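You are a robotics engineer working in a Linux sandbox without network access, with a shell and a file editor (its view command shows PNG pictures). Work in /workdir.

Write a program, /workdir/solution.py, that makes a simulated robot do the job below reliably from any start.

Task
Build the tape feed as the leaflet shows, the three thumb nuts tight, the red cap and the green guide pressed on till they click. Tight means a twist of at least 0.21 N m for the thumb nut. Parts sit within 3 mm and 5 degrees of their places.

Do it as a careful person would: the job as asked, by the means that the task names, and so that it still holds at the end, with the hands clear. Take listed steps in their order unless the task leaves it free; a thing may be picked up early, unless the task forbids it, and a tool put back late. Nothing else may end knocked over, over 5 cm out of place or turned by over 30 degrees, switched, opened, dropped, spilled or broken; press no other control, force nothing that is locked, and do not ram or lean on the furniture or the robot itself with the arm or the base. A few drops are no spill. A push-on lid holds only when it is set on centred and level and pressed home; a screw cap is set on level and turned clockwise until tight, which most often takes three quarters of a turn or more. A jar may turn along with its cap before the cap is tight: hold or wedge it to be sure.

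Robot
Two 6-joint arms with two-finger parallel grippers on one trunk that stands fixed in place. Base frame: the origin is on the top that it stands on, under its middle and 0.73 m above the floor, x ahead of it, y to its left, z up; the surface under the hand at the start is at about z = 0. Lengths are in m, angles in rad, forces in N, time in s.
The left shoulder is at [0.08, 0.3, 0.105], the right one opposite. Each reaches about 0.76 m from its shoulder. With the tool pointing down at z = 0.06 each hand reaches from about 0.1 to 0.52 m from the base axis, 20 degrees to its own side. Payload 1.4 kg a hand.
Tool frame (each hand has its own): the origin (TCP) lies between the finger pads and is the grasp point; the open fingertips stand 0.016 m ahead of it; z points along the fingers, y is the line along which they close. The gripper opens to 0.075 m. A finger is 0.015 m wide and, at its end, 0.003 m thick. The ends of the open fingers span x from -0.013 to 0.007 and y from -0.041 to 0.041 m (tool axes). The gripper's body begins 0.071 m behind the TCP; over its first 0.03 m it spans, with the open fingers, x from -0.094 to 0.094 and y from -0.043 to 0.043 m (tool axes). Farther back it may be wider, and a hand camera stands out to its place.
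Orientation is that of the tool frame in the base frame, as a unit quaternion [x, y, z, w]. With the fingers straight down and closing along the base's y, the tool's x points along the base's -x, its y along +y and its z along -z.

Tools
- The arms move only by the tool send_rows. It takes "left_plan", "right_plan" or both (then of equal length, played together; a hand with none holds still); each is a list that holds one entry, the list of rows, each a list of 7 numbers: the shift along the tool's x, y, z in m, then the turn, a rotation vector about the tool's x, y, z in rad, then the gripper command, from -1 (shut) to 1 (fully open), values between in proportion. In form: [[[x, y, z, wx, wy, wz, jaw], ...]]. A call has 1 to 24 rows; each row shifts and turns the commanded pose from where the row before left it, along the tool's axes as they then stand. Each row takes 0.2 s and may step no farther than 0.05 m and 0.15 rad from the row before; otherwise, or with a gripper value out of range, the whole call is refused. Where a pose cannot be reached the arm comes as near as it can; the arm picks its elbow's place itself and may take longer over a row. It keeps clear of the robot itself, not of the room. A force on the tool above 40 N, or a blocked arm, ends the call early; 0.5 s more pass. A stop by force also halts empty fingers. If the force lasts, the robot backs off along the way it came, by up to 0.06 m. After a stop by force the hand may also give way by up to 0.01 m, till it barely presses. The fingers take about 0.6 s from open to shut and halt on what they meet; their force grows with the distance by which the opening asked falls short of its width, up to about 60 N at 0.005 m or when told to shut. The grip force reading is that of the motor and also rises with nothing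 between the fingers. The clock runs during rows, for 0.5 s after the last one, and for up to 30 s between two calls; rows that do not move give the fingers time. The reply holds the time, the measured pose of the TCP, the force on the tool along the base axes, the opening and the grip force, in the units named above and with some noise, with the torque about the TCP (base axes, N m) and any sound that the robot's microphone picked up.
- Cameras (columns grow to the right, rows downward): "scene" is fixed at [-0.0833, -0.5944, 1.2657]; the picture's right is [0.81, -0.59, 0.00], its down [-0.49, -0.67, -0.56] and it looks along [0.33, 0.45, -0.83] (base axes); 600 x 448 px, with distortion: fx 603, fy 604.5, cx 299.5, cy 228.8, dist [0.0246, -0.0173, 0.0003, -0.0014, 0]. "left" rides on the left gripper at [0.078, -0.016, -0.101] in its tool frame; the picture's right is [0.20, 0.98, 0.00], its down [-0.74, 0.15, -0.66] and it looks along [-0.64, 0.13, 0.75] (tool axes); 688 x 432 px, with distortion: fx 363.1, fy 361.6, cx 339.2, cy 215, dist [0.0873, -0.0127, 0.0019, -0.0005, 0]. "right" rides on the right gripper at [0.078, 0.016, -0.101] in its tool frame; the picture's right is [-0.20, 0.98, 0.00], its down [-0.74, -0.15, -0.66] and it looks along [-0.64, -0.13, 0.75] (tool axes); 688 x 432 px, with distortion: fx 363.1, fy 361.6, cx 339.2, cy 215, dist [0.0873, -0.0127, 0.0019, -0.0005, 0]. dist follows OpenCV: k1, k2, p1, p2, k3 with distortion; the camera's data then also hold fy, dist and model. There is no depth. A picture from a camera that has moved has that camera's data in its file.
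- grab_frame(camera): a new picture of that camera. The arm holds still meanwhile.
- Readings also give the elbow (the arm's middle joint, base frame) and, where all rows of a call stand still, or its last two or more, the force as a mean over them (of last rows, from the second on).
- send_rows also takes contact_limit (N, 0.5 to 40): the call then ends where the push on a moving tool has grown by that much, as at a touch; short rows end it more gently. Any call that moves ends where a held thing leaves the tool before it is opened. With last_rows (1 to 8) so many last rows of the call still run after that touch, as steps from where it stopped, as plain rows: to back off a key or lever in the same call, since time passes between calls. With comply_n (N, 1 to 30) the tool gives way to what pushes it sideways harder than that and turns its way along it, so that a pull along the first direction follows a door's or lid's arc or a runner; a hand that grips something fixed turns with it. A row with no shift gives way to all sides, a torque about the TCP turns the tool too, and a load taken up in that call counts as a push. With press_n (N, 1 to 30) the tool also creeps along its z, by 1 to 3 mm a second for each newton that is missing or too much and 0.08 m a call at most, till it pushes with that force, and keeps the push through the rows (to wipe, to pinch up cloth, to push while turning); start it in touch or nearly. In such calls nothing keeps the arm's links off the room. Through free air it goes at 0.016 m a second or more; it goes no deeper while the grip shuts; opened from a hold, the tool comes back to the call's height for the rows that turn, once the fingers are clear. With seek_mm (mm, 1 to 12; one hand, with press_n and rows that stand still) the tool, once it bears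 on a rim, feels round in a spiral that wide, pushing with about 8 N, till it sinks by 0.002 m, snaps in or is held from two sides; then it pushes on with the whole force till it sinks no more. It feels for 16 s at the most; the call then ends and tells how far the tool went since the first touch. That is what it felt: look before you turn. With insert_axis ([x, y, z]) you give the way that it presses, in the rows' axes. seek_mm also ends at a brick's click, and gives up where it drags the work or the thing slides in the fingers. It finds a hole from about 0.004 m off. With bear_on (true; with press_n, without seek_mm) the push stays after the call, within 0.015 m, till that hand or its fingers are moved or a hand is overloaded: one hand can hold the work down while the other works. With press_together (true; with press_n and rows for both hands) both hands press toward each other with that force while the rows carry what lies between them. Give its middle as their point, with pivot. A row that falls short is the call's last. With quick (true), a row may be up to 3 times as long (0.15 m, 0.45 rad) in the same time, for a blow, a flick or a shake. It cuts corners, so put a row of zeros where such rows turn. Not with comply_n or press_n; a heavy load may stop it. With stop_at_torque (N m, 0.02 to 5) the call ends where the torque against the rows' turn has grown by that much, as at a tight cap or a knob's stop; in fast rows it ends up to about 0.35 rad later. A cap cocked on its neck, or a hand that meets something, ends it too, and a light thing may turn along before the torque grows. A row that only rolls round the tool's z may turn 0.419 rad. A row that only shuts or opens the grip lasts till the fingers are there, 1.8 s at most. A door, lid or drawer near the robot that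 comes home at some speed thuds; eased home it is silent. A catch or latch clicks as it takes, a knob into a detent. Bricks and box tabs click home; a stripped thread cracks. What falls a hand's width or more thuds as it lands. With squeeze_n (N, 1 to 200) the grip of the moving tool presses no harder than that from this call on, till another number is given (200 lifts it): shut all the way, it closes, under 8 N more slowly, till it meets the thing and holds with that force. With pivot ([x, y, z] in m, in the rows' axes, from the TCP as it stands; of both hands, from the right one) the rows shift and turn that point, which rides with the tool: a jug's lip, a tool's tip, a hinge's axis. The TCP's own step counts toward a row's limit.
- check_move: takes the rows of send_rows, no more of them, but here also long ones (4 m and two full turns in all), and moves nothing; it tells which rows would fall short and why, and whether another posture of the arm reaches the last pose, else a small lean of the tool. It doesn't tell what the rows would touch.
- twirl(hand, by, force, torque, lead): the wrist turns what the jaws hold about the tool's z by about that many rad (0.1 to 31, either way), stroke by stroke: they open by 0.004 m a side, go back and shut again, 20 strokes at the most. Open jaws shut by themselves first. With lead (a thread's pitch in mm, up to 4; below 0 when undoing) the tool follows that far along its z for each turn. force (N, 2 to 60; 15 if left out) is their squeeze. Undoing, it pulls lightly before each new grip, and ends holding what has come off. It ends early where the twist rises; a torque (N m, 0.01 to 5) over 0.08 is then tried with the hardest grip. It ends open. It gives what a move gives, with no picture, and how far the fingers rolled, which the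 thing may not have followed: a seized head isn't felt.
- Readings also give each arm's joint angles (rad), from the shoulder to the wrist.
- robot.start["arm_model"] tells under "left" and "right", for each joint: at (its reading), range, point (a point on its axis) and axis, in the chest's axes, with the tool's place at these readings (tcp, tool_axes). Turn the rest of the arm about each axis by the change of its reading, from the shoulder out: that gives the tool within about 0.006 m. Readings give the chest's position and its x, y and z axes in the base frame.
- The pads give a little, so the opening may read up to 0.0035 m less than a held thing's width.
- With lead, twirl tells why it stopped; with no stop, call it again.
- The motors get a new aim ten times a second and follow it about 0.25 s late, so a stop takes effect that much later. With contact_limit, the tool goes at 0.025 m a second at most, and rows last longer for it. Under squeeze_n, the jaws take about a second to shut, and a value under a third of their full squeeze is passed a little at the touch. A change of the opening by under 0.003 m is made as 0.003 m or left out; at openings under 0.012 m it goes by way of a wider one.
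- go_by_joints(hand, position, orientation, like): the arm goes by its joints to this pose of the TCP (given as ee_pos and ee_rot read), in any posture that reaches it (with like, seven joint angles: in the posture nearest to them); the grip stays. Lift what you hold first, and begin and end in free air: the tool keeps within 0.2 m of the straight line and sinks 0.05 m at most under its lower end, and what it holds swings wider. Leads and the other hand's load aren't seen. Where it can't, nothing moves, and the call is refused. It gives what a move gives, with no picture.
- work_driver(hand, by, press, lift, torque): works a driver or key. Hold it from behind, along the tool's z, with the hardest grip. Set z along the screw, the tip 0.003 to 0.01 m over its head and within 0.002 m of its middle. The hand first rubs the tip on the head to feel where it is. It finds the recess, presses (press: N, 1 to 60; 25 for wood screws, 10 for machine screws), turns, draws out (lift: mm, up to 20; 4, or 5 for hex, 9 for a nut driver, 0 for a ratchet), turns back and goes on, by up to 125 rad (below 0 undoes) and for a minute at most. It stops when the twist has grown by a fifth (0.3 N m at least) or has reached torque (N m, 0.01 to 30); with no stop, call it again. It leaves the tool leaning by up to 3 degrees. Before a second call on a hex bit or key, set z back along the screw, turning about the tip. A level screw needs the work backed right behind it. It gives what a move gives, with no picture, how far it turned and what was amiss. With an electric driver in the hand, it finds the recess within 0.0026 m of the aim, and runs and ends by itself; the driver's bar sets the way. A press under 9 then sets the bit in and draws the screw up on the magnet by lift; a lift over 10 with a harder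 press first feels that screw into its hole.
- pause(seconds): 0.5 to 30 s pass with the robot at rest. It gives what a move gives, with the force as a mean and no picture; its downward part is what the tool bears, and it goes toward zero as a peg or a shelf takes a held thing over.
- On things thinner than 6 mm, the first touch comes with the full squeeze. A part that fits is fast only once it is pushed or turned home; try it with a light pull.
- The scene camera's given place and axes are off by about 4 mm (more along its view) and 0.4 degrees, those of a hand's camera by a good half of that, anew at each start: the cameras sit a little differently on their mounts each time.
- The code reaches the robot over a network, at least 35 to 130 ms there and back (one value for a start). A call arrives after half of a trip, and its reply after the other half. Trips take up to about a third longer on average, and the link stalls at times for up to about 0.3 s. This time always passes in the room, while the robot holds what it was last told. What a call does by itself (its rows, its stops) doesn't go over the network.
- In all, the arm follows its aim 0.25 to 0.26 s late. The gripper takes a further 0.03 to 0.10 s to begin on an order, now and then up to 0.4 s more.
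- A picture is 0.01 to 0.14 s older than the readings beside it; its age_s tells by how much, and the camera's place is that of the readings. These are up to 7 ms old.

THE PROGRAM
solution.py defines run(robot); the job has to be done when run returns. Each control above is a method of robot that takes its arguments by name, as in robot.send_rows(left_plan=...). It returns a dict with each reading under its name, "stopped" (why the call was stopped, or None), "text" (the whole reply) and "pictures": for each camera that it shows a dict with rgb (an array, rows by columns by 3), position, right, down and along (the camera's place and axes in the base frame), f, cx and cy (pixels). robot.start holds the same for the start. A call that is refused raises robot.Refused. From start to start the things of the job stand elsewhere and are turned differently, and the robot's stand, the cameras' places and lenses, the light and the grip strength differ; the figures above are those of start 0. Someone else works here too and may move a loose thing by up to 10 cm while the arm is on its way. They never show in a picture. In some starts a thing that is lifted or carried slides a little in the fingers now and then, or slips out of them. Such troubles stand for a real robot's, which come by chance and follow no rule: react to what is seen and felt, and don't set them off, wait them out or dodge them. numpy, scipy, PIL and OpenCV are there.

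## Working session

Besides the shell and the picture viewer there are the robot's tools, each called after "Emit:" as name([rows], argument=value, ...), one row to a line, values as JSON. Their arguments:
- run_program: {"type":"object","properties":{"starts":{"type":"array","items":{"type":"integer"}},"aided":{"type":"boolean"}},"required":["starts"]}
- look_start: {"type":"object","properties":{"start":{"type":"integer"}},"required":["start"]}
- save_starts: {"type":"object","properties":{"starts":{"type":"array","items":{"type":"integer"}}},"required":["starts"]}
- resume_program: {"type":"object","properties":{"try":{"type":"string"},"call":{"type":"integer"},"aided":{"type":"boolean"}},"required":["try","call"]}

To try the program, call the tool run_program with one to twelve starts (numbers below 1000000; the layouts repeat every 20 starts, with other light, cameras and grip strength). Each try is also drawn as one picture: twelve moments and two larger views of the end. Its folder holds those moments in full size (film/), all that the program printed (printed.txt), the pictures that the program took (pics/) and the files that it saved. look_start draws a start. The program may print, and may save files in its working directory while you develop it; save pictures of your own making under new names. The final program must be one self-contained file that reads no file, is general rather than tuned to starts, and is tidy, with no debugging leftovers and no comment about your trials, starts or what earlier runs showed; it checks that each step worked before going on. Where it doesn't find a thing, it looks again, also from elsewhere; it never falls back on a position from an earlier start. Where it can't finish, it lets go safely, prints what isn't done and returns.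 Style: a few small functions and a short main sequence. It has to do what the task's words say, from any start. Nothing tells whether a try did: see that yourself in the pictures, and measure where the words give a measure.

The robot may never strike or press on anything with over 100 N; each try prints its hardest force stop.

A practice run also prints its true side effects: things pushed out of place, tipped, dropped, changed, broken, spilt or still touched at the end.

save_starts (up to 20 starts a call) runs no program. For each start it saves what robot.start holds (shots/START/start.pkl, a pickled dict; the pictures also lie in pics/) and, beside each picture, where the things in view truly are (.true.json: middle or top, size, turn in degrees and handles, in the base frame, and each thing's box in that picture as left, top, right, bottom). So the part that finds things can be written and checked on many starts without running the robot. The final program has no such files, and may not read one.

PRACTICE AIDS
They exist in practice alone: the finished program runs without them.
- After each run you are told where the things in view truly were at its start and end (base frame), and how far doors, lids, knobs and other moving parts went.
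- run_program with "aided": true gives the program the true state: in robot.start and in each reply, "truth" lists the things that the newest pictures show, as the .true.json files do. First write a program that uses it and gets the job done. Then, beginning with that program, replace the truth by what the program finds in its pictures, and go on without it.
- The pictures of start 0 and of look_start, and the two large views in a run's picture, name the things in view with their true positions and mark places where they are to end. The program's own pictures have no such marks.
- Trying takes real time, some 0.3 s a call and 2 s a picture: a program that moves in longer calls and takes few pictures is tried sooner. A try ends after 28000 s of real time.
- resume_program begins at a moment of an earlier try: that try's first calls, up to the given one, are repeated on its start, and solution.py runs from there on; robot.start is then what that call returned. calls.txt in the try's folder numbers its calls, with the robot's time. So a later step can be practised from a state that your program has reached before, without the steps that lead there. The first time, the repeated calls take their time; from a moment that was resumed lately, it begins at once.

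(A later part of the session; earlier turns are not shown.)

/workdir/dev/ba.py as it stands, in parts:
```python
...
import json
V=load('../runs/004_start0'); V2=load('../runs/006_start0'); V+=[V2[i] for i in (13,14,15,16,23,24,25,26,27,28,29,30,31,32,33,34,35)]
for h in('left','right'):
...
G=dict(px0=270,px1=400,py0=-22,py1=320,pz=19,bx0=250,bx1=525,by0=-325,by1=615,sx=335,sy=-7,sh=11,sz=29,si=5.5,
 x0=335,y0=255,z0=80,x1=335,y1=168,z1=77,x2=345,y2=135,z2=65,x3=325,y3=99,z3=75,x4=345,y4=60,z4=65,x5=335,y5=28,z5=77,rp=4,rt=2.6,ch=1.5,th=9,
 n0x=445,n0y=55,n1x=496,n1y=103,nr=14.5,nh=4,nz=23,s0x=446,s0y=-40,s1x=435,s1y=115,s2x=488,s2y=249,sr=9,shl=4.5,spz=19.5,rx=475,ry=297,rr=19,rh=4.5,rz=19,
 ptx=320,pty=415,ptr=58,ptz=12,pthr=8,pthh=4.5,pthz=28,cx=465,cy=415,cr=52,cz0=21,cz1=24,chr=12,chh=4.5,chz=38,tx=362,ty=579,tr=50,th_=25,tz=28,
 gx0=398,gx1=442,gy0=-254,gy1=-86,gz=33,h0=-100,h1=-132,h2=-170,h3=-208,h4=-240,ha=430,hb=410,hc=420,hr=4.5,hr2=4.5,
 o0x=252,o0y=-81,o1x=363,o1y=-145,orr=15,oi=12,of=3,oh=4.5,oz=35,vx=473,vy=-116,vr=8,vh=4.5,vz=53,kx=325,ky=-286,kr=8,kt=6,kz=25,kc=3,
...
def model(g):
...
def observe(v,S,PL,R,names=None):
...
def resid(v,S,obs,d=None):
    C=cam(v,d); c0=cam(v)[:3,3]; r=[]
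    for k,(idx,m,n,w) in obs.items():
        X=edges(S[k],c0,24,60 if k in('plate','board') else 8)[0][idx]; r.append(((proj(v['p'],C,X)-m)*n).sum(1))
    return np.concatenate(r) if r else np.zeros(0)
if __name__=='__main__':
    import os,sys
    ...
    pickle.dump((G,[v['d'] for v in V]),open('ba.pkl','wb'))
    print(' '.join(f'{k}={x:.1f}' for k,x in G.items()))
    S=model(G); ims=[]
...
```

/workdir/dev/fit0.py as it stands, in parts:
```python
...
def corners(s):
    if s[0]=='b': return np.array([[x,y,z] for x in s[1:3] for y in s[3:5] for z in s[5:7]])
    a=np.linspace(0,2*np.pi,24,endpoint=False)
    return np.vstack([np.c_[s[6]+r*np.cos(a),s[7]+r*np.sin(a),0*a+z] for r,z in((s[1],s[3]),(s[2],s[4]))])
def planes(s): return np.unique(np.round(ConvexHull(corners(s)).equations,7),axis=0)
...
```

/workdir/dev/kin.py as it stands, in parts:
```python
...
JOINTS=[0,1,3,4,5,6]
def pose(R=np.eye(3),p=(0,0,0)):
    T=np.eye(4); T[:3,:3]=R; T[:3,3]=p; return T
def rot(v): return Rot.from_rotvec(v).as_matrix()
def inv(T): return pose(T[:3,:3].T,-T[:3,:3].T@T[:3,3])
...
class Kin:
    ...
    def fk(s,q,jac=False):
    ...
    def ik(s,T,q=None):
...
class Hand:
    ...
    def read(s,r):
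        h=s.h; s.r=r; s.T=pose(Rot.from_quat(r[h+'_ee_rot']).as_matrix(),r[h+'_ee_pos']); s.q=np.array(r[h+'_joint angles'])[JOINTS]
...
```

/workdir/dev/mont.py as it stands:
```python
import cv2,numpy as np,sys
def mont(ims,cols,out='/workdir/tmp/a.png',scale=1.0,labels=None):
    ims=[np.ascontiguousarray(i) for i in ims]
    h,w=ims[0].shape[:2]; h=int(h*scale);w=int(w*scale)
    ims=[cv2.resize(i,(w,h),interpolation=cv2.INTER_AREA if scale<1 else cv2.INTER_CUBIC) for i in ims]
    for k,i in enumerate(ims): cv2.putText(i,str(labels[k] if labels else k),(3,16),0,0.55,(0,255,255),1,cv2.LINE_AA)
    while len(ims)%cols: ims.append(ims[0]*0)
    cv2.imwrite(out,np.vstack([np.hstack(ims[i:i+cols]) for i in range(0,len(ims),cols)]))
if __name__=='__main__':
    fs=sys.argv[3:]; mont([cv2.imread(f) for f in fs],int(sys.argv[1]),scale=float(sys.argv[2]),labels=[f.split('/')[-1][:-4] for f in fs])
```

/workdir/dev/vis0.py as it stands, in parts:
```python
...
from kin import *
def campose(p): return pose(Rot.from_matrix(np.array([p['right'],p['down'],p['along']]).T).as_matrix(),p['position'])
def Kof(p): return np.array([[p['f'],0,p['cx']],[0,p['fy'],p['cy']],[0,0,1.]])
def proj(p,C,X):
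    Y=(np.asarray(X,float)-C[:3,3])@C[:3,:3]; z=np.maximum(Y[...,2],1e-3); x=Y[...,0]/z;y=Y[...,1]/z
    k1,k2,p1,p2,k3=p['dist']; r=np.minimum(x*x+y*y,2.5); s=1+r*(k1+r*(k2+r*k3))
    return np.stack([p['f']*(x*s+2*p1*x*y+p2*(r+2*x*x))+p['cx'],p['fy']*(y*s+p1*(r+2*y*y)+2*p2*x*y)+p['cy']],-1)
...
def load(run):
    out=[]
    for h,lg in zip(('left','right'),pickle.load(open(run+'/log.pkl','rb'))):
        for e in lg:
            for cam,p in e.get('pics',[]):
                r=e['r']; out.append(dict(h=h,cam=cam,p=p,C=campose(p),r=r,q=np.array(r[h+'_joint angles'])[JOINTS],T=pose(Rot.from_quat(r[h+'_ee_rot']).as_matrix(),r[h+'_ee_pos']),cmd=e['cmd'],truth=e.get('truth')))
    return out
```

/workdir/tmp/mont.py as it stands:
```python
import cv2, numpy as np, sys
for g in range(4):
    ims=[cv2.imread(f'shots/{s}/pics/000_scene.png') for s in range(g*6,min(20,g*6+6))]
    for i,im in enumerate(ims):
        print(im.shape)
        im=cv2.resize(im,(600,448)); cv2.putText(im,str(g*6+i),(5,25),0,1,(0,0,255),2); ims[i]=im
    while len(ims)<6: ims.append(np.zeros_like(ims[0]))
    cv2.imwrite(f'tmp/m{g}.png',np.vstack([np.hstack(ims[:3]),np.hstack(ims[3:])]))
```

View /workdir/tmp/a.png

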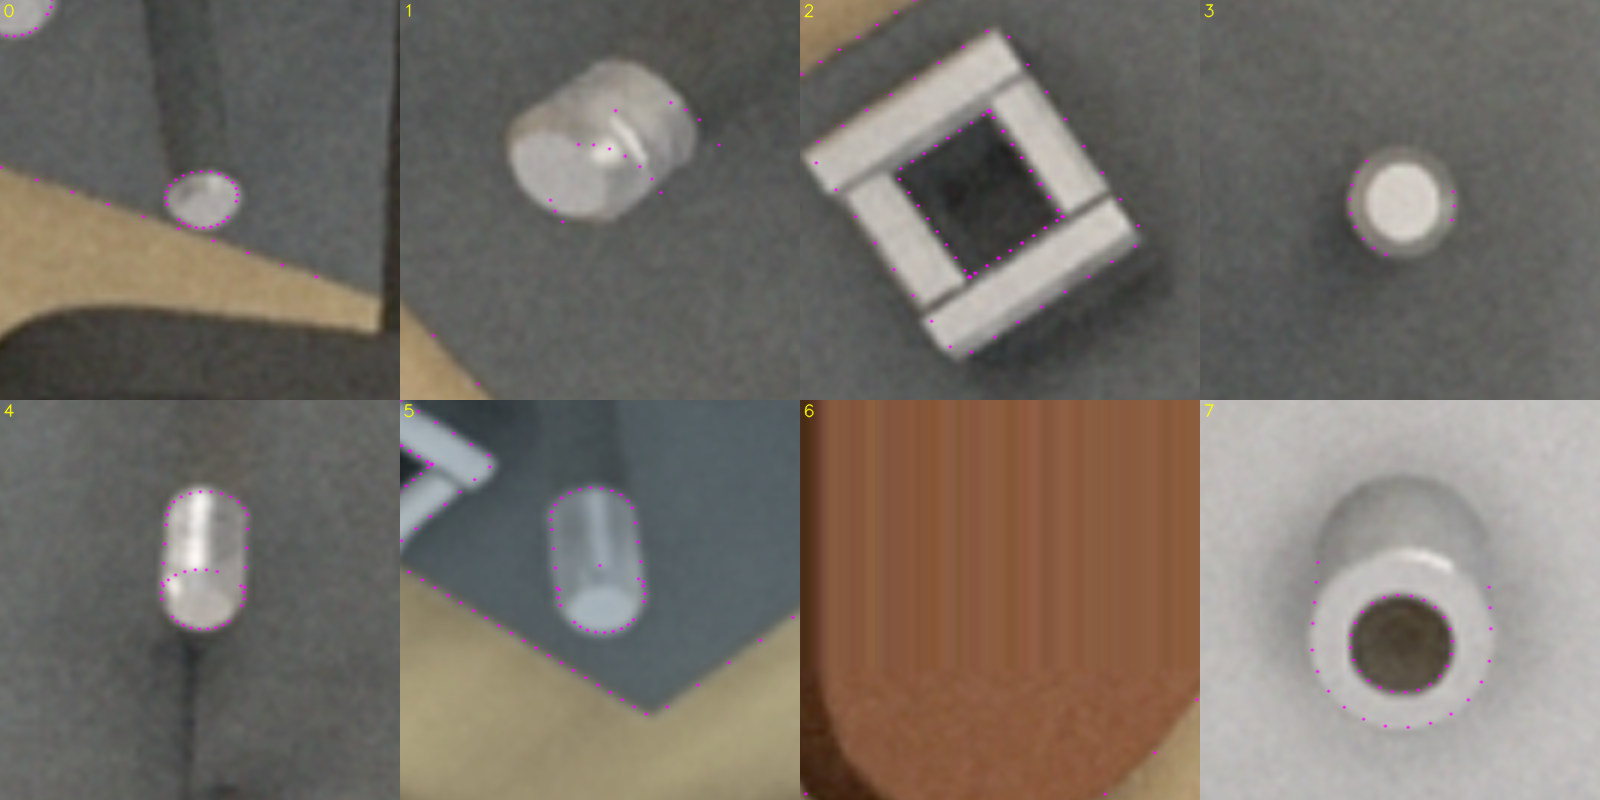

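```bash
cd /workdir/dev; cat > ba2.py <<'E'
from ba import *
import sys
np.set_printoptions(precision=2,suppress=True,linewidth=200)
st=pickle.load(open('../shots/0/start.pkl','rb')); KK={h:Kin(st,h) for h in('left','right')}
def basis(v):
    k=KK[v['h']]; T,J=k.fk(v['q'],True); Rt=T[:3,:3].T; Jt=np.vstack([Rt@J[:3],Rt@J[3:]])
    qc=k.ik(v['cmd'],v['q']); lag=np.clip((qc-v['q'])/0.004,-1,1) if qc is not None else np.zeros(6)
    w=T[:3,3]-0.15*T[:3,2]; tau=J[2]+np.cross(J[3:].T,w-T[:3,3])[:,2]
    return np.hstack([Jt,Jt*tau/0.3,Jt*lag,np.eye(6),np.block([[Rt,np.cross(Rt.T,Rt@(T[:3,3]-k.pt[0])).T],[0*Rt,Rt]])])
SIG=np.r_[[.03]*6,[.02]*6,[.003]*6,[.003]*3,[.005]*3,[.003]*3,[.003]*3]
if __name__=='__main__':
    G0=dict(G); keys=list(G); g,ds=pickle.load(open('ba.pkl','rb')); G.update(g)
    G0.update(nz=23.3,spz=19.5,rz=19.3,oz=35.3,vz=53.3,kz=25.3,gz=33.3,pthz=28.3,tz=28.3,chz=38.3); 
    fixed=('n0x','n0y','n1x','n1y','s0x','s0y','s1x','s1y','s2x','s2y','rx','ry','ptx','pty','cx','cy','tx','ty','o0x','o0y','o1x','o1y','vx','vy','kx','ky','by0','by1','nz','spz','rz','oz','vz','kz','gz','pthz','tz','chz')
    sig=np.array([(0.1 if k[-1]=='z' else 0.2) if k in fixed else 8 for k in keys]); sig[keys.index('of')]=0.1
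    for v,d in zip(V,ds): v['d']=d; v['A']=basis(v)
    m=len(SIG); th={}
    for h in KK:
        vs=[v for v in V if v['h']==h]; W=np.ones((len(vs),6))/np.array([.001]*3+[.003]*3)
        for it in range(10):
            A=np.vstack([v['A']*w[:,None] for v,w in zip(vs,W)]); y=np.concatenate([v['d']*w for v,w in zip(vs,W)]); th[h]=np.linalg.solve(A.T@A+np.diag(1/SIG**2),A.T@y)
            e=np.array([v['d']-v['A']@th[h] for v in vs])/np.array([.001]*3+[.003]*3); W=1/np.sqrt(1+(e**2).sum(1,keepdims=True))/np.array([.001]*3+[.003]*3)
        for v in vs: v['d']=v['A']@th[h]
    for R,sc,se in [(5,2,0.3)]*3+[(3,1,0.5)]*3+[(2,.7,1)]*4:
        S=model(G); PL={k:planes(s) for k,s in S.items() if k[:2] not in('bh',) and k!='socki'}
        n=len(keys);N=n+6*len(V)+2*m;H=np.zeros((N,N));b=np.zeros(N); allr=[]
        dS=[model({**G,k:G[k]+.01}) for k in keys]
        for i,v in enumerate(V):
            obs=observe(v,S,PL,R); r=resid(v,S,obs); w=np.concatenate([o[3] for o in obs.values()])/(1+(r/sc)**2)/1.0**2; J=np.zeros((len(r),n+6))
            for j in range(6): J[:,n+j]=(resid(v,S,obs,v['d']+np.eye(6)[j]*1e-5)-r)/1e-5
            s0=0
            for k,o in obs.items():
                sl=slice(s0,s0+len(o[0])); s0+=len(o[0])
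                for j in range(n):
                    if dS[j][k]!=S[k]: J[sl,j]=(resid(v,dS[j],{k:o})-r[sl])/.01
            ix=np.r_[:n,n+6*i:n+6*i+6]; H[np.ix_(ix,ix)]+=J.T@(J*w[:,None]); b[ix]+=J.T@(w*r); allr.append(r); v['info']=(J.T@(J*w[:,None]))[n:,n:]
            o=n+6*len(V)+m*(v['h']=='right'); ix=np.r_[n+6*i:n+6*i+6,o:o+m]; W=1/np.array([.001]*3+[.003]*3)/se; J=np.hstack([np.eye(6),-v['A']])*W[:,None]; e=(v['d']-v['A']@th[v['h']])*W
            H[np.ix_(ix,ix)]+=J.T@J;b[ix]+=J.T@e
        P=np.r_[1/sig**2,np.zeros(6*len(V)),1/SIG**2,1/SIG**2]; x=np.r_[[G[k]-G0[k] for k in keys],np.zeros(6*len(V)),th['left'],th['right']]
        dx=-np.linalg.solve(H+np.diag(P),b+P*x)
        for j,k in enumerate(keys): G[k]+=dx[j]
        for i,v in enumerate(V): v['d']=v['d']+dx[n+6*i:n+6*i+6]
        th['left']=th['left']+dx[-2*m:-m]; th['right']=th['right']+dx[-m:]
    print(np.median(np.abs(np.concatenate(allr))))
    pickle.dump((G,[v['d'] for v in V]),open('ba.pkl','wb'))
    print(' '.join(f'{k}={x:.1f}' for k,x in G.items()))
    for h in th:
        print(h);print(th[h].reshape(-1,6)*1000)
        e=np.array([v['d']-v['A']@th[h] for v in V[:40] if v['h']==h])*1000; print('rms',np.sqrt((e**2).mean(0)),'max',np.abs(e).max(0))
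E
python3 ba2.py
```

```text
0.23284885286927995
px0=270.7 px1=399.7 py0=-26.4 py1=316.0 pz=19.5 bx0=251.1 bx1=532.6 by0=-324.4 by1=615.1 sx=335.0 sy=-6.8 sh=10.5 sz=31.2 si=5.1 x0=334.9 y0=253.0 z0=78.1 x1=334.9 y1=167.1 z1=75.1 x2=346.0 y2=132.2 z2=68.0 x3=323.9 y3=97.2 z3=73.9 x4=346.0 y4=62.2 z4=68.0 x5=334.9 y5=27.1 z5=75.2 rp=4.0 rt=3.2 ch=1.5 th=11.3 n0x=444.9 n0y=55.2 n1x=496.0 n1y=103.1 nr=14.0 nh=4.0 nz=23.2 s0x=446.2 s0y=-40.1 s1x=434.9 s1y=115.1 s2x=488.0 s2y=249.1 sr=8.6 shl=4.3 spz=19.4 rx=474.9 ry=297.1 rr=18.7 rh=4.3 rz=19.1 ptx=319.8 pty=415.0 ptr=57.5 ptz=12.3 pthr=4.2 pthh=4.3 pthz=28.1 cx=464.9 cy=415.1 cr=51.9 cz0=21.8 cz1=23.6 chr=12.8 chh=4.3 chz=38.3 tx=362.0 ty=578.8 tr=49.9 th_=28.1 tz=28.3 gx0=398.1 gx1=442.5 gy0=-254.3 gy1=-86.2 gz=32.9 h0=-100.3 h1=-135.3 h2=-170.3 h3=-205.4 h4=-240.5 ha=431.3 hb=409.2 hc=420.2 hr=4.5 hr2=4.5 o0x=251.7 o0y=-81.2 o1x=363.1 o1y=-145.2 orr=15.0 oi=12.5 of=2.9 oh=4.1 oz=34.8 vx=473.2 vy=-116.3 vr=7.5 vh=4.1 vz=53.2 kx=325.1 ky=-286.4 kr=7.7 kt=4.0 kz=25.3 kc=3.6 tx0=380.0 tx1=520.0 ty0=-266.0 ty1=-74.0
left
[[ -0.99 -13.91   9.54 -22.71  -6.01 -10.94]
 [  0.   -10.32  -1.58 -14.44 -18.61  -0.47]
 [ -2.85  -0.65  -0.59  -1.16  -0.6   -0.57]
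 [  2.45   0.9   -4.74   1.26  -0.1    0.19]
 [ -2.54   0.29  -5.17   1.39 -12.73   0.01]]
rms [0.41 0.44 0.38 1.55 1.11 1.56] max [0.87 0.8  0.95 3.14 2.41 2.97]
right
[[  4.6   11.39  10.54  11.79  20.65   4.72]
 [  0.    -0.95   8.92 -14.11 -14.25  -0.55]
 [ -1.92   0.32  -0.47  -1.14  -1.13  -0.79]
 [ -1.13   1.88  -0.23   2.59  -0.07  -0.1 ]
 [  3.85  -0.68  -2.78  -0.25 -12.67   0.05]]
rms [0.59 0.57 0.39 1.69 2.5  1.12] max [1.26 1.38 0.68 3.25 4.56 2.11]
```

```bash
cd /workdir/dev
cat > grip.py <<'E'
from ba2 import *
G,ds=pickle.load(open('ba.pkl','rb'))
th={}
for v,d in zip(V,ds): v['d']=d; v['A']=basis(v)
for h in KK:
    vs=[v for v in V if v['h']==h]; w=1/np.array([.001]*3+[.003]*3)
    A=np.vstack([v['A']*w[:,None] for v in vs]); y=np.concatenate([v['d']*w for v in vs]); th[h]=np.linalg.solve(A.T@A+np.diag(1/SIG**2),A.T@y)
W=load('../runs/006_start0')
def side(v):
    a=basis(v); t=th['left'].copy(); t[18:24]=0; d=a@t; TL=v['T']@pose(rot(d[3:]),d[:3])
    r=v['r']; u=dict(h='right',q=np.array(r['right_joint angles'])[JOINTS],T=pose(Rot.from_quat(r['right_ee_rot']).as_matrix(),r['right_ee_pos']),C=v['C']); u['cmd']=u['T']
    return inv(TL)@cam(u,basis(u)@th['right'])
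def plane(v,C,ax,val,lo,hi):
    a,z=np.meshgrid(np.arange(lo,hi,.0004),np.arange(-.16,.03,.0004)); X=np.stack([a,0*a+val,z] if ax==1 else [0*a+val,a,z],-1)
    uv=proj(v['p'],C,X).astype(np.float32); im=(255*(cv2.remap(v['p']['rgb'],uv[...,0],uv[...,1],cv2.INTER_CUBIC)/255.)**.7).astype(np.uint8)[...,::-1].copy()
    for k in range(0,im.shape[0],50): im[k]=im[k]//2+np.array([0,0,127],np.uint8)*(1 if k==400 else 0)+np.array([100,60,0],np.uint8)
    for k in range(0,im.shape[1],50): im[:,k]=im[:,k]//2+np.array([0,0,127],np.uint8)*(1 if k==int(round(-lo/.0004)) else 0)+np.array([100,60,0],np.uint8)
    return im
if __name__=='__main__':
    ims=[]
    for i,ax,val in((7,1,-.038),(11,1,-.011),(5,0,0),(9,0,0),(10,0,0),(12,0,0)):
        C=side(W[i]); print(C[:3,3]); ims.append(plane(W[i],C,ax,val,-.1,.12))
    mont(ims,3)
E
python3 grip.py
```

```text
[ 0.03 -0.35 -0.02]
[ 0.04 -0.36 -0.01]
[-0.36 -0.01 -0.01]
[ 0.35 -0.06 -0.02]
[ 0.35 -0.06 -0.02]
[-0.36 -0.01 -0.02]
```

View /workdir/tmp/a.png

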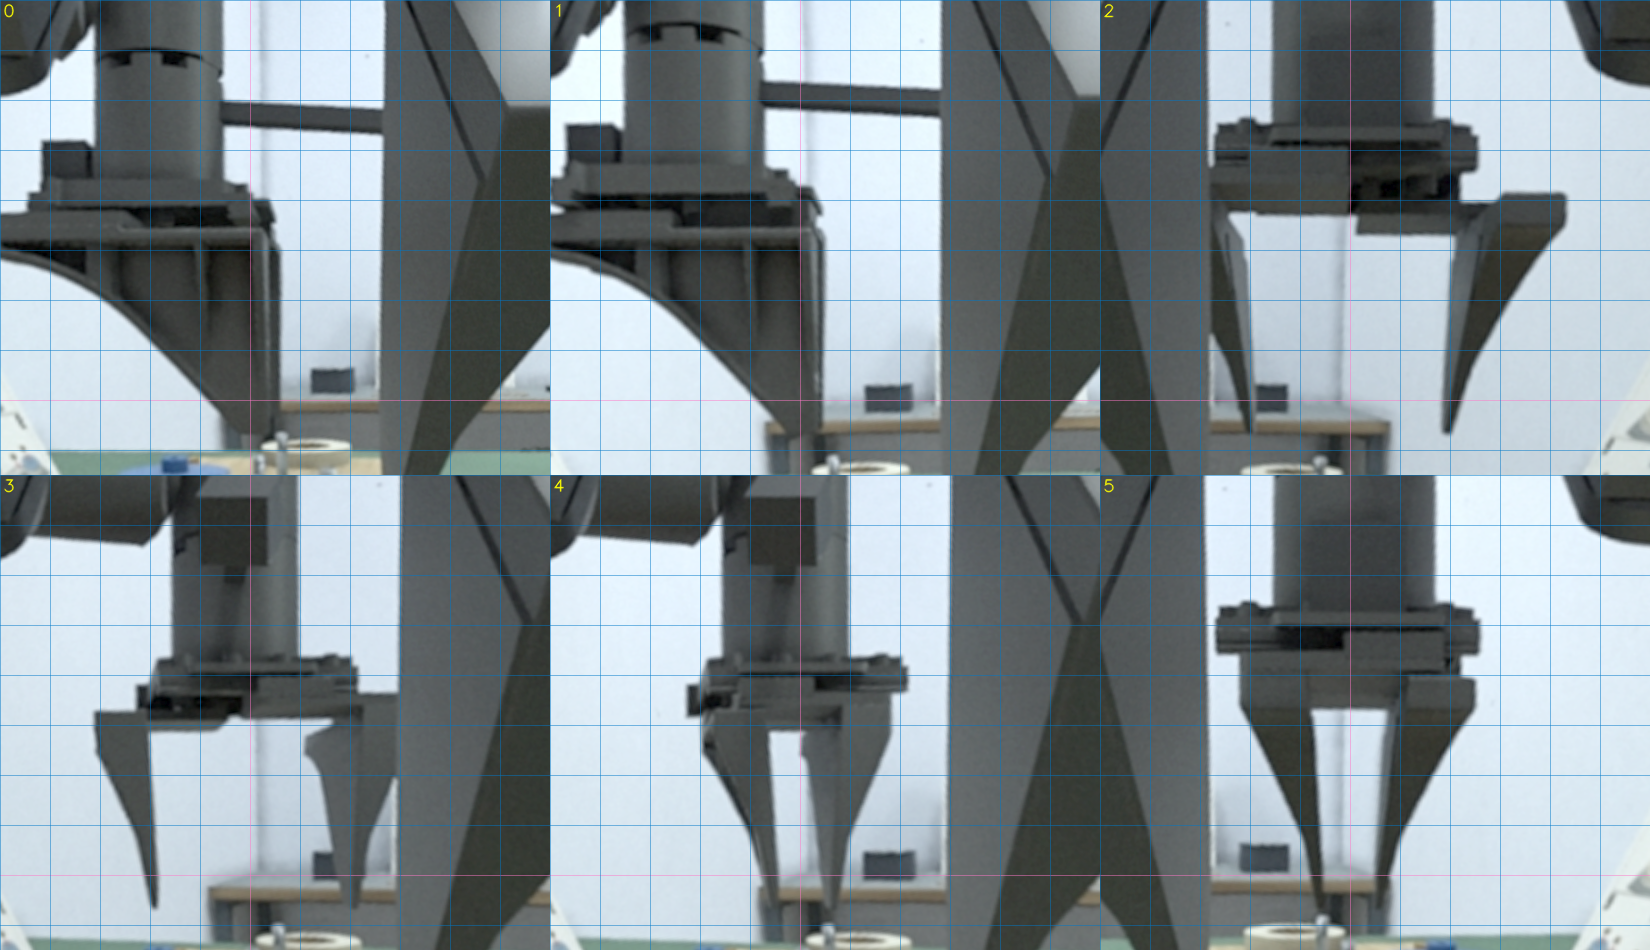

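```bash
cd /workdir/dev
mkdir -p src; cat > src/10_geom.py <<'E'
# ---------------------------------------------------------------- poses and solids

MM = 0.001
DEG = np.pi / 180
EYE = np.eye(4)


def pose(place=(0, 0, 0), turn=(0, 0, 0)):
    """4 x 4 pose from a place and a rotation vector or matrix."""
    out = np.eye(4)
    turn = np.asarray(turn, float)
    out[:3, :3] = turn if turn.ndim == 2 else cv2.Rodrigues(turn)[0]
    out[:3, 3] = place
    return out


def inv(a):
    return pose(-a[:3, 3] @ a[:3, :3], a[:3, :3].T)


def step(twist):
    return pose(twist[:3], twist[3:])


def twist(a, b):
    """Shift and turn, in the axes of a, that lead from a to b."""
    d = inv(a) @ b
    return np.r_[d[:3, 3], Rotation.from_matrix(d[:3, :3]).as_rotvec()]


def carry(a, points):
    return points @ a[:3, :3].T + a[:3, 3]


def raised(a, height):
    return pose((0, 0, height)) @ a


def pointing(place, yaw, tilt):
    """Tool pose with the fingers down, swung by tilt towards the heading yaw."""
    return pose(place, (0, 0, yaw)) @ pose(turn=(0, np.pi - tilt, 0))


def lean(a):
    """Angle between the z axis of a pose and the vertical."""
    return np.arccos(np.clip(a[2, 2], -1, 1))


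class Solid:
    """Convex body given by its corners in mm, with sample points along its edges."""

    def __init__(self, corners, holes=()):
        self.corners = np.array(corners, float) * MM
        hull = ConvexHull(self.corners)
        self.planes = np.unique(hull.equations.round(7), axis=0)
        self.middle = (self.corners.min(0) + self.corners.max(0)) / 2
        self.radius = norm(self.corners - self.middle, axis=1).max()
        rows = []
        for i, others in enumerate(hull.neighbors):
            for k, j in enumerate(others):
                one, two = hull.equations[[i, j], :3]
                if i < j and one @ two < 0.9999:
                    a, b = self.corners[np.delete(hull.simplices[i], k)]
                    n = int(np.ceil(norm(b - a) / max(2 * MM, self.radius / 50)))
                    rows += [np.r_[a + (b - a) * (m + 0.5) / n, (b - a) / n, one, two, one @ two < 0.5]
                             for m in range(n)]
        for x, y, z, radius, side in holes:
            rim = np.array(circle(radius, z, (x, y))) * MM
            rows += [np.r_[(a + b) / 2, b - a, 0, 0, side, 0, 0, side, 1]
                     for a, b in zip(rim, np.roll(rim, 1, 0))]
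        self.edges = np.array(rows)

    def outline(self, eye):
        """Rows (point, piece of edge) of the contours and creases that face the eye."""
        ray = eye - self.edges[:, :3]
        one = (ray * self.edges[:, 6:9]).sum(1) > 0
        two = (ray * self.edges[:, 9:12]).sum(1) > 0
        return self.edges[(one != two) | (one & (self.edges[:, 12] > 0)), :6]

    def distance(self, points):
        return (points @ self.planes[:, :3].T + self.planes[:, 3]).max(1)

    def hides(self, points, eye, margin):
        """Which points lie behind the solid, grown by margin, as seen from the eye."""
        a = points @ self.planes[:, :3].T + self.planes[:, 3] - margin
        b = self.planes[:, :3] @ eye + self.planes[:, 3] - margin
        cut = a / np.where(a == b, 1e-12, a - b)
        enters = np.where(a > 0, np.where(b > 0, np.inf, cut), 0).max(1)
        return enters < np.where((a <= 0) & (b > 0), cut, 1).min(1)


def circle(radius, z, at=(0, 0), sides=40):
    angles = np.arange(sides) * 2 * np.pi / sides
    radius /= np.cos(np.pi / sides)
    return [(at[0] + radius * np.cos(a), at[1] + radius * np.sin(a), z) for a in angles]


def disc(radius, foot, top, bore=0, chamfer=0, at=(0, 0), faces=(1, -1)):
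    rims = circle(radius, foot, at) + circle(radius - chamfer, top, at)
    if chamfer:
        rims += circle(radius, top - chamfer, at)
    return Solid(rims, [(*at, top if s > 0 else foot, bore, s) for s in faces if bore])


def box(xs, ys, zs, holes=()):
    return Solid(list(itertools.product(xs, ys, zs)), holes)


def joined(*solids):
    """Solids of one colour, without the edges along which they meet."""
    for solid, other in itertools.permutations(solids, 2):
        solid.edges = solid.edges[other.distance(solid.edges[:, :3]) > 0.1 * MM]
    return list(solids)


def placed(solids, where=EYE):
    return [(solid, where) for solid in solids]


def clearance(points, bodies, enough=0.03):
    """Least distance of the points from the placed solids, up to enough."""
    least = enough
    for solid, where in bodies:
        near = norm(points - carry(where, solid.middle), axis=1) < solid.radius + max(least, 0)
        if near.any():
            least = min(least, solid.distance(carry(inv(where), points[near])).min())
    return least

E
cat > src/00_head.py <<'E'
"""Builds the tape feed with two arms, guided by the hand cameras."""
import itertools
from dataclasses import dataclass

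import cv2
import numpy as np
from numpy.linalg import norm
from scipy.spatial import ConvexHull
from scipy.spatial.transform import Rotation

E
cat > src/30_vision.py <<'E'
# ---------------------------------------------------------------- pictures

GAMMA = 1.0


class View:
    """A picture, the pose of its camera, and the solids of the hand that took it."""

    def __init__(self, picture):
        axes = np.array([picture[k] for k in ("right", "down", "along")]).T
        self.read = pose(picture["position"], Rotation.from_matrix(axes).as_matrix())
        self.camera = self.read
        self.focal = np.array([picture["f"], picture.get("fy", picture["f"])])
        self.centre = np.array([picture["cx"], picture["cy"]])
        self.dist = np.array(picture.get("dist", np.zeros(5)), float)
        self.rgb = cv2.GaussianBlur(np.float32(picture["rgb"]), (0, 0), 0.6)
        self.size = np.array(self.rgb.shape[1::-1])
        self.hand = []

    def project(self, points):
        x, y, z = np.moveaxis(carry(inv(self.camera), points), -1, 0)
        x, y = x / np.maximum(z, 1e-3), y / np.maximum(z, 1e-3)
        k1, k2, p1, p2, k3 = self.dist
        r = np.minimum(x * x + y * y, 3)
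        bulge = 1 + r * (k1 + r * (k2 + r * k3))
        bent = [x * bulge + 2 * p1 * x * y + p2 * (r + 2 * x * x),
                y * bulge + 2 * p2 * x * y + p1 * (r + 2 * y * y)]
        return np.stack(bent, -1) * self.focal + self.centre

    def cast(self, pixels, height):
        """The points at that height which the pixels show."""
        flat = (np.reshape(pixels, (-1, 1, 2)) - self.centre) / self.focal
        flat = cv2.undistortPoints(flat, np.eye(3), self.dist)[:, 0]
        rays = np.c_[flat, np.ones(len(flat))] @ self.camera[:3, :3].T
        return self.camera[:3, 3] + rays * (height - self.camera[2, 3]) / np.minimum(rays[:, 2:], -1e-3)

    def sample(self, pixels):
        return cv2.remap(self.rgb, np.float32(pixels), None, cv2.INTER_LINEAR, borderMode=cv2.BORDER_REPLICATE)

    def sees(self, points, bodies=()):
        """Which points are in the picture and hidden neither by the hand nor by the bodies."""
        eye = self.camera[:3, 3]
        pixels = self.project(points)
        seen = ((pixels > 3) & (pixels < self.size - 4)).all(1) & ((points - eye) @ self.camera[:3, 2] > 0.02)
        rays = (points - eye) / norm(points - eye, axis=1)[:, None]
        for margin, group in ((0.7 * MM, self.hand), (-0.2 * MM, bodies)):
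            for solid, where in group:
                near = seen & (norm(np.cross(carry(where, solid.middle) - eye, rays), axis=1) < solid.radius + MM)
                if near.any():
                    back = inv(where)
                    seen[near] = ~solid.hides(carry(back, points[near]), carry(back, eye), margin)
        return seen

    def outline(self, bodies, blockers=()):
        """Points on the visible edges of the bodies, and the piece of edge that each stands for."""
        rows = []
        for solid, where in bodies:
            edges = solid.outline(carry(inv(where), self.camera[:3, 3]))
            rows.append(np.c_[carry(where, edges[:, :3]), edges[:, 3:] @ where[:3, :3].T])
        rows = np.vstack(rows)
        rows = rows[self.sees(rows[:, :3], [*bodies, *blockers])]
        return rows[:, :3], rows[:, 3:]

    def edges(self, points, pieces, reach):
        """For each point: the edge's normal, its length, and the offset and contrast of the picture's edge."""
        pixels = self.project(points)
        along = self.project(points + pieces / 2) - self.project(points - pieces / 2)
        length = norm(along, axis=1) + 1e-9
        along /= length[:, None]
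        normal = along[:, ::-1] * (1, -1)
        offsets = np.arange(-reach - 1.5, reach + 1.6, 0.5)
        line = pixels[:, None] + offsets[:, None] * normal[:, None]
        colour = (sum(self.sample(line + s * along[:, None]) for s in (-1, 0, 1)) / 765) ** GAMMA
        colour = 2 * colour - colour.mean(2, keepdims=True)
        slope = norm(colour[:, 4:] - colour[:, :-4], axis=2)
        before, at, after, offsets = slope[:, :-2], slope[:, 1:-1], slope[:, 2:], offsets[3:-3]
        peaks = at * (at > before) * (at >= after) * np.exp(-0.5 * (offsets / reach) ** 2)
        best = np.arange(len(points)), peaks.argmax(1)
        shift = (before - after)[best] / np.minimum((before + after - 2 * at)[best], -1e-9) / 4
        contrast = peaks[best] / (colour.mean((1, 2)) + 0.1)
        return normal, np.minimum(length, 4), offsets[best[1]] + np.clip(shift, -0.3, 0.3), contrast


@dataclass
class Match:
    shift: np.ndarray       # twist in the frame of the fit
    spread: np.ndarray      # its covariance
    support: float          # share of the visible outline that lies on an edge
    length: float           # length of the visible outline in pixels


def fit(bodies, frame, spread, views, blockers=(), reaches=(6, 3, 2, 2)):
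    """Shifts the bodies, by a twist in frame with that prior covariance, onto the edges in the views."""
    shift, prior = np.zeros(6), np.linalg.inv(spread)
    for reach in reaches:
        moved = frame @ step(shift)
        now = [(solid, moved @ inv(frame) @ where) for solid, where in bodies]
        rows = [np.zeros((0, 9))]
        for view in views:
            points, pieces = view.outline(now, blockers)
            if len(points):
                normal, length, offset, contrast = view.edges(points, pieces, reach)
                local, pixels = carry(inv(moved), points), view.project(points)
                slopes = [((view.project(carry(moved @ step(d), local)) - pixels) * normal).sum(1) / 1e-5
                          for d in np.eye(6) * 1e-5]
                rows.append(np.c_[np.array(slopes).T, offset, length, contrast])
        rows = np.vstack(rows)
        slopes, (offset, length, contrast) = rows[:, :6], rows[:, 6:].T
        trust = length * np.clip(contrast / 0.3 - 0.15, 0, 1) / 6
        change = np.zeros(6)
        for scale in np.geomspace(reach, 0.3 * reach, 5):
            weight = trust / (1 + ((offset - slopes @ change) / scale) ** 2) ** 2
            normal = slopes.T @ (slopes * weight[:, None]) + prior
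            change = np.linalg.solve(normal, slopes.T @ (weight * offset) - prior @ shift)
        shift = twist(frame, moved @ step(change))
    hits = (np.abs(offset - slopes @ change) < 1) * np.clip(contrast / 0.12 - 0.4, 0, 1)
    return Match(shift, np.linalg.inv(normal), (hits * length).sum() / max(length.sum(), 1), length.sum())


def spread_of(mm, degrees):
    return np.diag(np.r_[np.broadcast_to(mm, 3) * MM, np.broadcast_to(degrees, 3) * DEG] ** 2)

E
cat > fingers.py <<'E'
import pickle,sys
for f in('00_head','10_geom','30_vision'): exec(open(f'src/{f}.py').read())
import kin; from mont import mont
from scipy.optimize import least_squares
from vis0 import load
def mount0(st,h):
    k=kin.Kin(st,h); return inv(k.T0)@View(st['pictures'][h]).read
groups=[]
for s in range(20):
    st=pickle.load(open(f'../shots/{s}/start.pkl','rb'))
    for h in('left','right'):
        pics=[(st['pictures'][h],0.075)]
        if s==0:
            pics+=[(v['p'],v['r'][h+'_width']) for v in load('../runs/006_start0') if v['h']==h==v['cam']]+[(v['p'],0.075) for v in load('../runs/004_start0')[::4] if v['h']==h]
        groups.append(dict(h=h,M=mount0(st,h),views=[(View(p),w) for p,w in pics],d=np.zeros(6)))
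print(np.std([twist(groups[0]['M'],g['M']) for g in groups[::2]],0)*1000, groups[0]['M'].round(4),groups[1]['M'].round(4))
# rows: z, back x, front x, inner y, outer y
P=np.array([[16,-5,3,0,2.5],[12,-9,6.5,0,3.3],[-15,-33,8.5,0.5,10],[-52,-72,10,2,26]],float)
def finger(P,w):
    out=[]
    for sg in(1,-1):
        S=[Solid([(x,sg*y,z) for z,x0,x1,y0,y1 in P[i:i+2] for x in(x0,x1) for y in(y0,y1)]) for i in range(len(P)-1)]
        out+=placed(joined(*S),pose((0,sg*w/2,0)))
    return out
def lines(P,w):
    X=[];Tn=[];t=np.linspace(.06,.94,12)[:,None]
    for sg in(1,-1):
        for i in range(len(P)-1):
            for cx,cy in((1,3),(2,4)):
                a,b=[np.array([p[cx],sg*(p[cy]+w*500),p[0]])*MM for p in P[i:i+2]]; tt=t[::3] if i==0 else t
                X.append(a+tt*(b-a));Tn.append(np.tile((b-a)/len(tt),(len(tt),1)))
    return np.vstack(X),np.vstack(Tn)
def show(g,k,col=(255,0,255)):
    v,w=g['views'][k]; v.camera=step(g['d'])@g['M']; im=cv2.resize((255*(v.rgb/255)**.6).astype(np.uint8)[...,::-1],None,fx=2,fy=2)
    for u in v.project(lines(P,w)[0]): cv2.circle(im,tuple(int(16*((a+.5)*2-.5)) for a in u),20,col,-1,cv2.LINE_AA,4)
    return im[230:,150:1200]
P0=P.copy(); sP=np.full(P.shape,4.0); sP[0,0]=.01; sP[:2,3]=.05; sP[2:,3]=1;sP[1:,0]=3
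sm=np.array([2,2,2,5,5,5])*1e-3
for R in eval(sys.argv[1]):
    n=P.size;N=n+6*len(groups);H=np.zeros((N,N));b=np.zeros(N);rs=[]
    for gi,g in enumerate(groups):
        for v,w in g['views']:
            v.camera=step(g['d'])@g['M']; X,Tn=lines(P,w); ok=v.sees(X)&(v.project(X)[:,1]<345); nm,ln,off,con=v.edges(X,Tn,R); u=v.project(X); J=np.zeros((len(X),n+6))
            for j in range(n): Q=P.copy();Q.flat[j]+=.01;J[:,j]=((v.project(lines(Q,w)[0])-u)*nm).sum(1)/.01
            for j in range(6): v.camera=step(g['d']+np.eye(6)[j]*1e-5)@g['M']; J[:,n+j]=((v.project(X)-u)*nm).sum(1)/1e-5
            wt=ok*np.clip(con/.3-.15,0,1)/(1+(off/(.4*R))**2)**2; ix=np.r_[:n,n+6*gi:n+6*gi+6]; H[np.ix_(ix,ix)]+=J.T@(J*wt[:,None]);b[ix]+=J.T@(wt*off); rs.append(off[ok&(con>.15)])
    Pr=np.r_[1/sP.ravel()**2,np.tile(1/sm**2,len(groups))]; x=np.r_[(P-P0).ravel(),np.concatenate([g['d'] for g in groups])]
    dx=np.linalg.solve(H+np.diag(Pr),b-Pr*x); P=P+dx[:n].reshape(P.shape)
    for gi,g in enumerate(groups): g['d']=g['d']+dx[n+6*gi:n+6*gi+6]
print(np.median(np.abs(np.concatenate(rs))));print(P.round(2))
D=np.array([g['d'] for g in groups])*1000; np.set_printoptions(precision=2,suppress=True); print(D[::2].mean(0),D[1::2].mean(0),D.std(0),D[:2])
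mont([show(groups[0],0),show(groups[0],4),show(groups[1],2),show(groups[9],0)],2,scale=.8)
E
python3 fingers.py "[16]*3+[8]*3+[4]*3+[2]*4"
```

```text
[0.6235095  0.47060196 0.4304679  0.82546486 0.84646832 0.73037469] [[ 2.040e-01 -7.383e-01 -6.429e-01  7.870e-02]
 [ 9.790e-01  1.537e-01  1.342e-01 -1.660e-02]
 [-3.000e-04 -6.568e-01  7.541e-01 -1.007e-01]
 [ 0.000e+00  0.000e+00  0.000e+00  1.000e+00]] [[-2.019e-01 -7.387e-01 -6.430e-01  7.890e-02]
 [ 9.794e-01 -1.524e-01 -1.323e-01  1.740e-02]
 [-3.000e-04 -6.565e-01  7.543e-01 -1.007e-01]
 [ 0.000e+00  0.000e+00  0.000e+00  1.000e+00]]
0.1213698498904705
[[ 1.600e+01 -1.890e+00  6.140e+00  6.000e-02  2.530e+00]
 [ 1.403e+01 -7.090e+00  6.100e+00 -3.000e-02  3.160e+00]
 [-1.128e+01 -2.943e+01  6.120e+00  8.100e-01  7.630e+00]
 [-5.320e+01 -6.768e+01  6.140e+00  3.860e+00  2.512e+01]]
[-0.16  0.93 -0.11 -2.1  -0.31  0.67] [ 0.04 -0.13  0.32 -1.08  0.16 -0.26] [2.14 1.61 1.76 2.29 1.9  1.5 ] [[ 1.77  1.12 -1.83  1.3   0.11 -0.21]
 [-1.71  0.45  2.88  1.86 -0.74 -1.75]]
```

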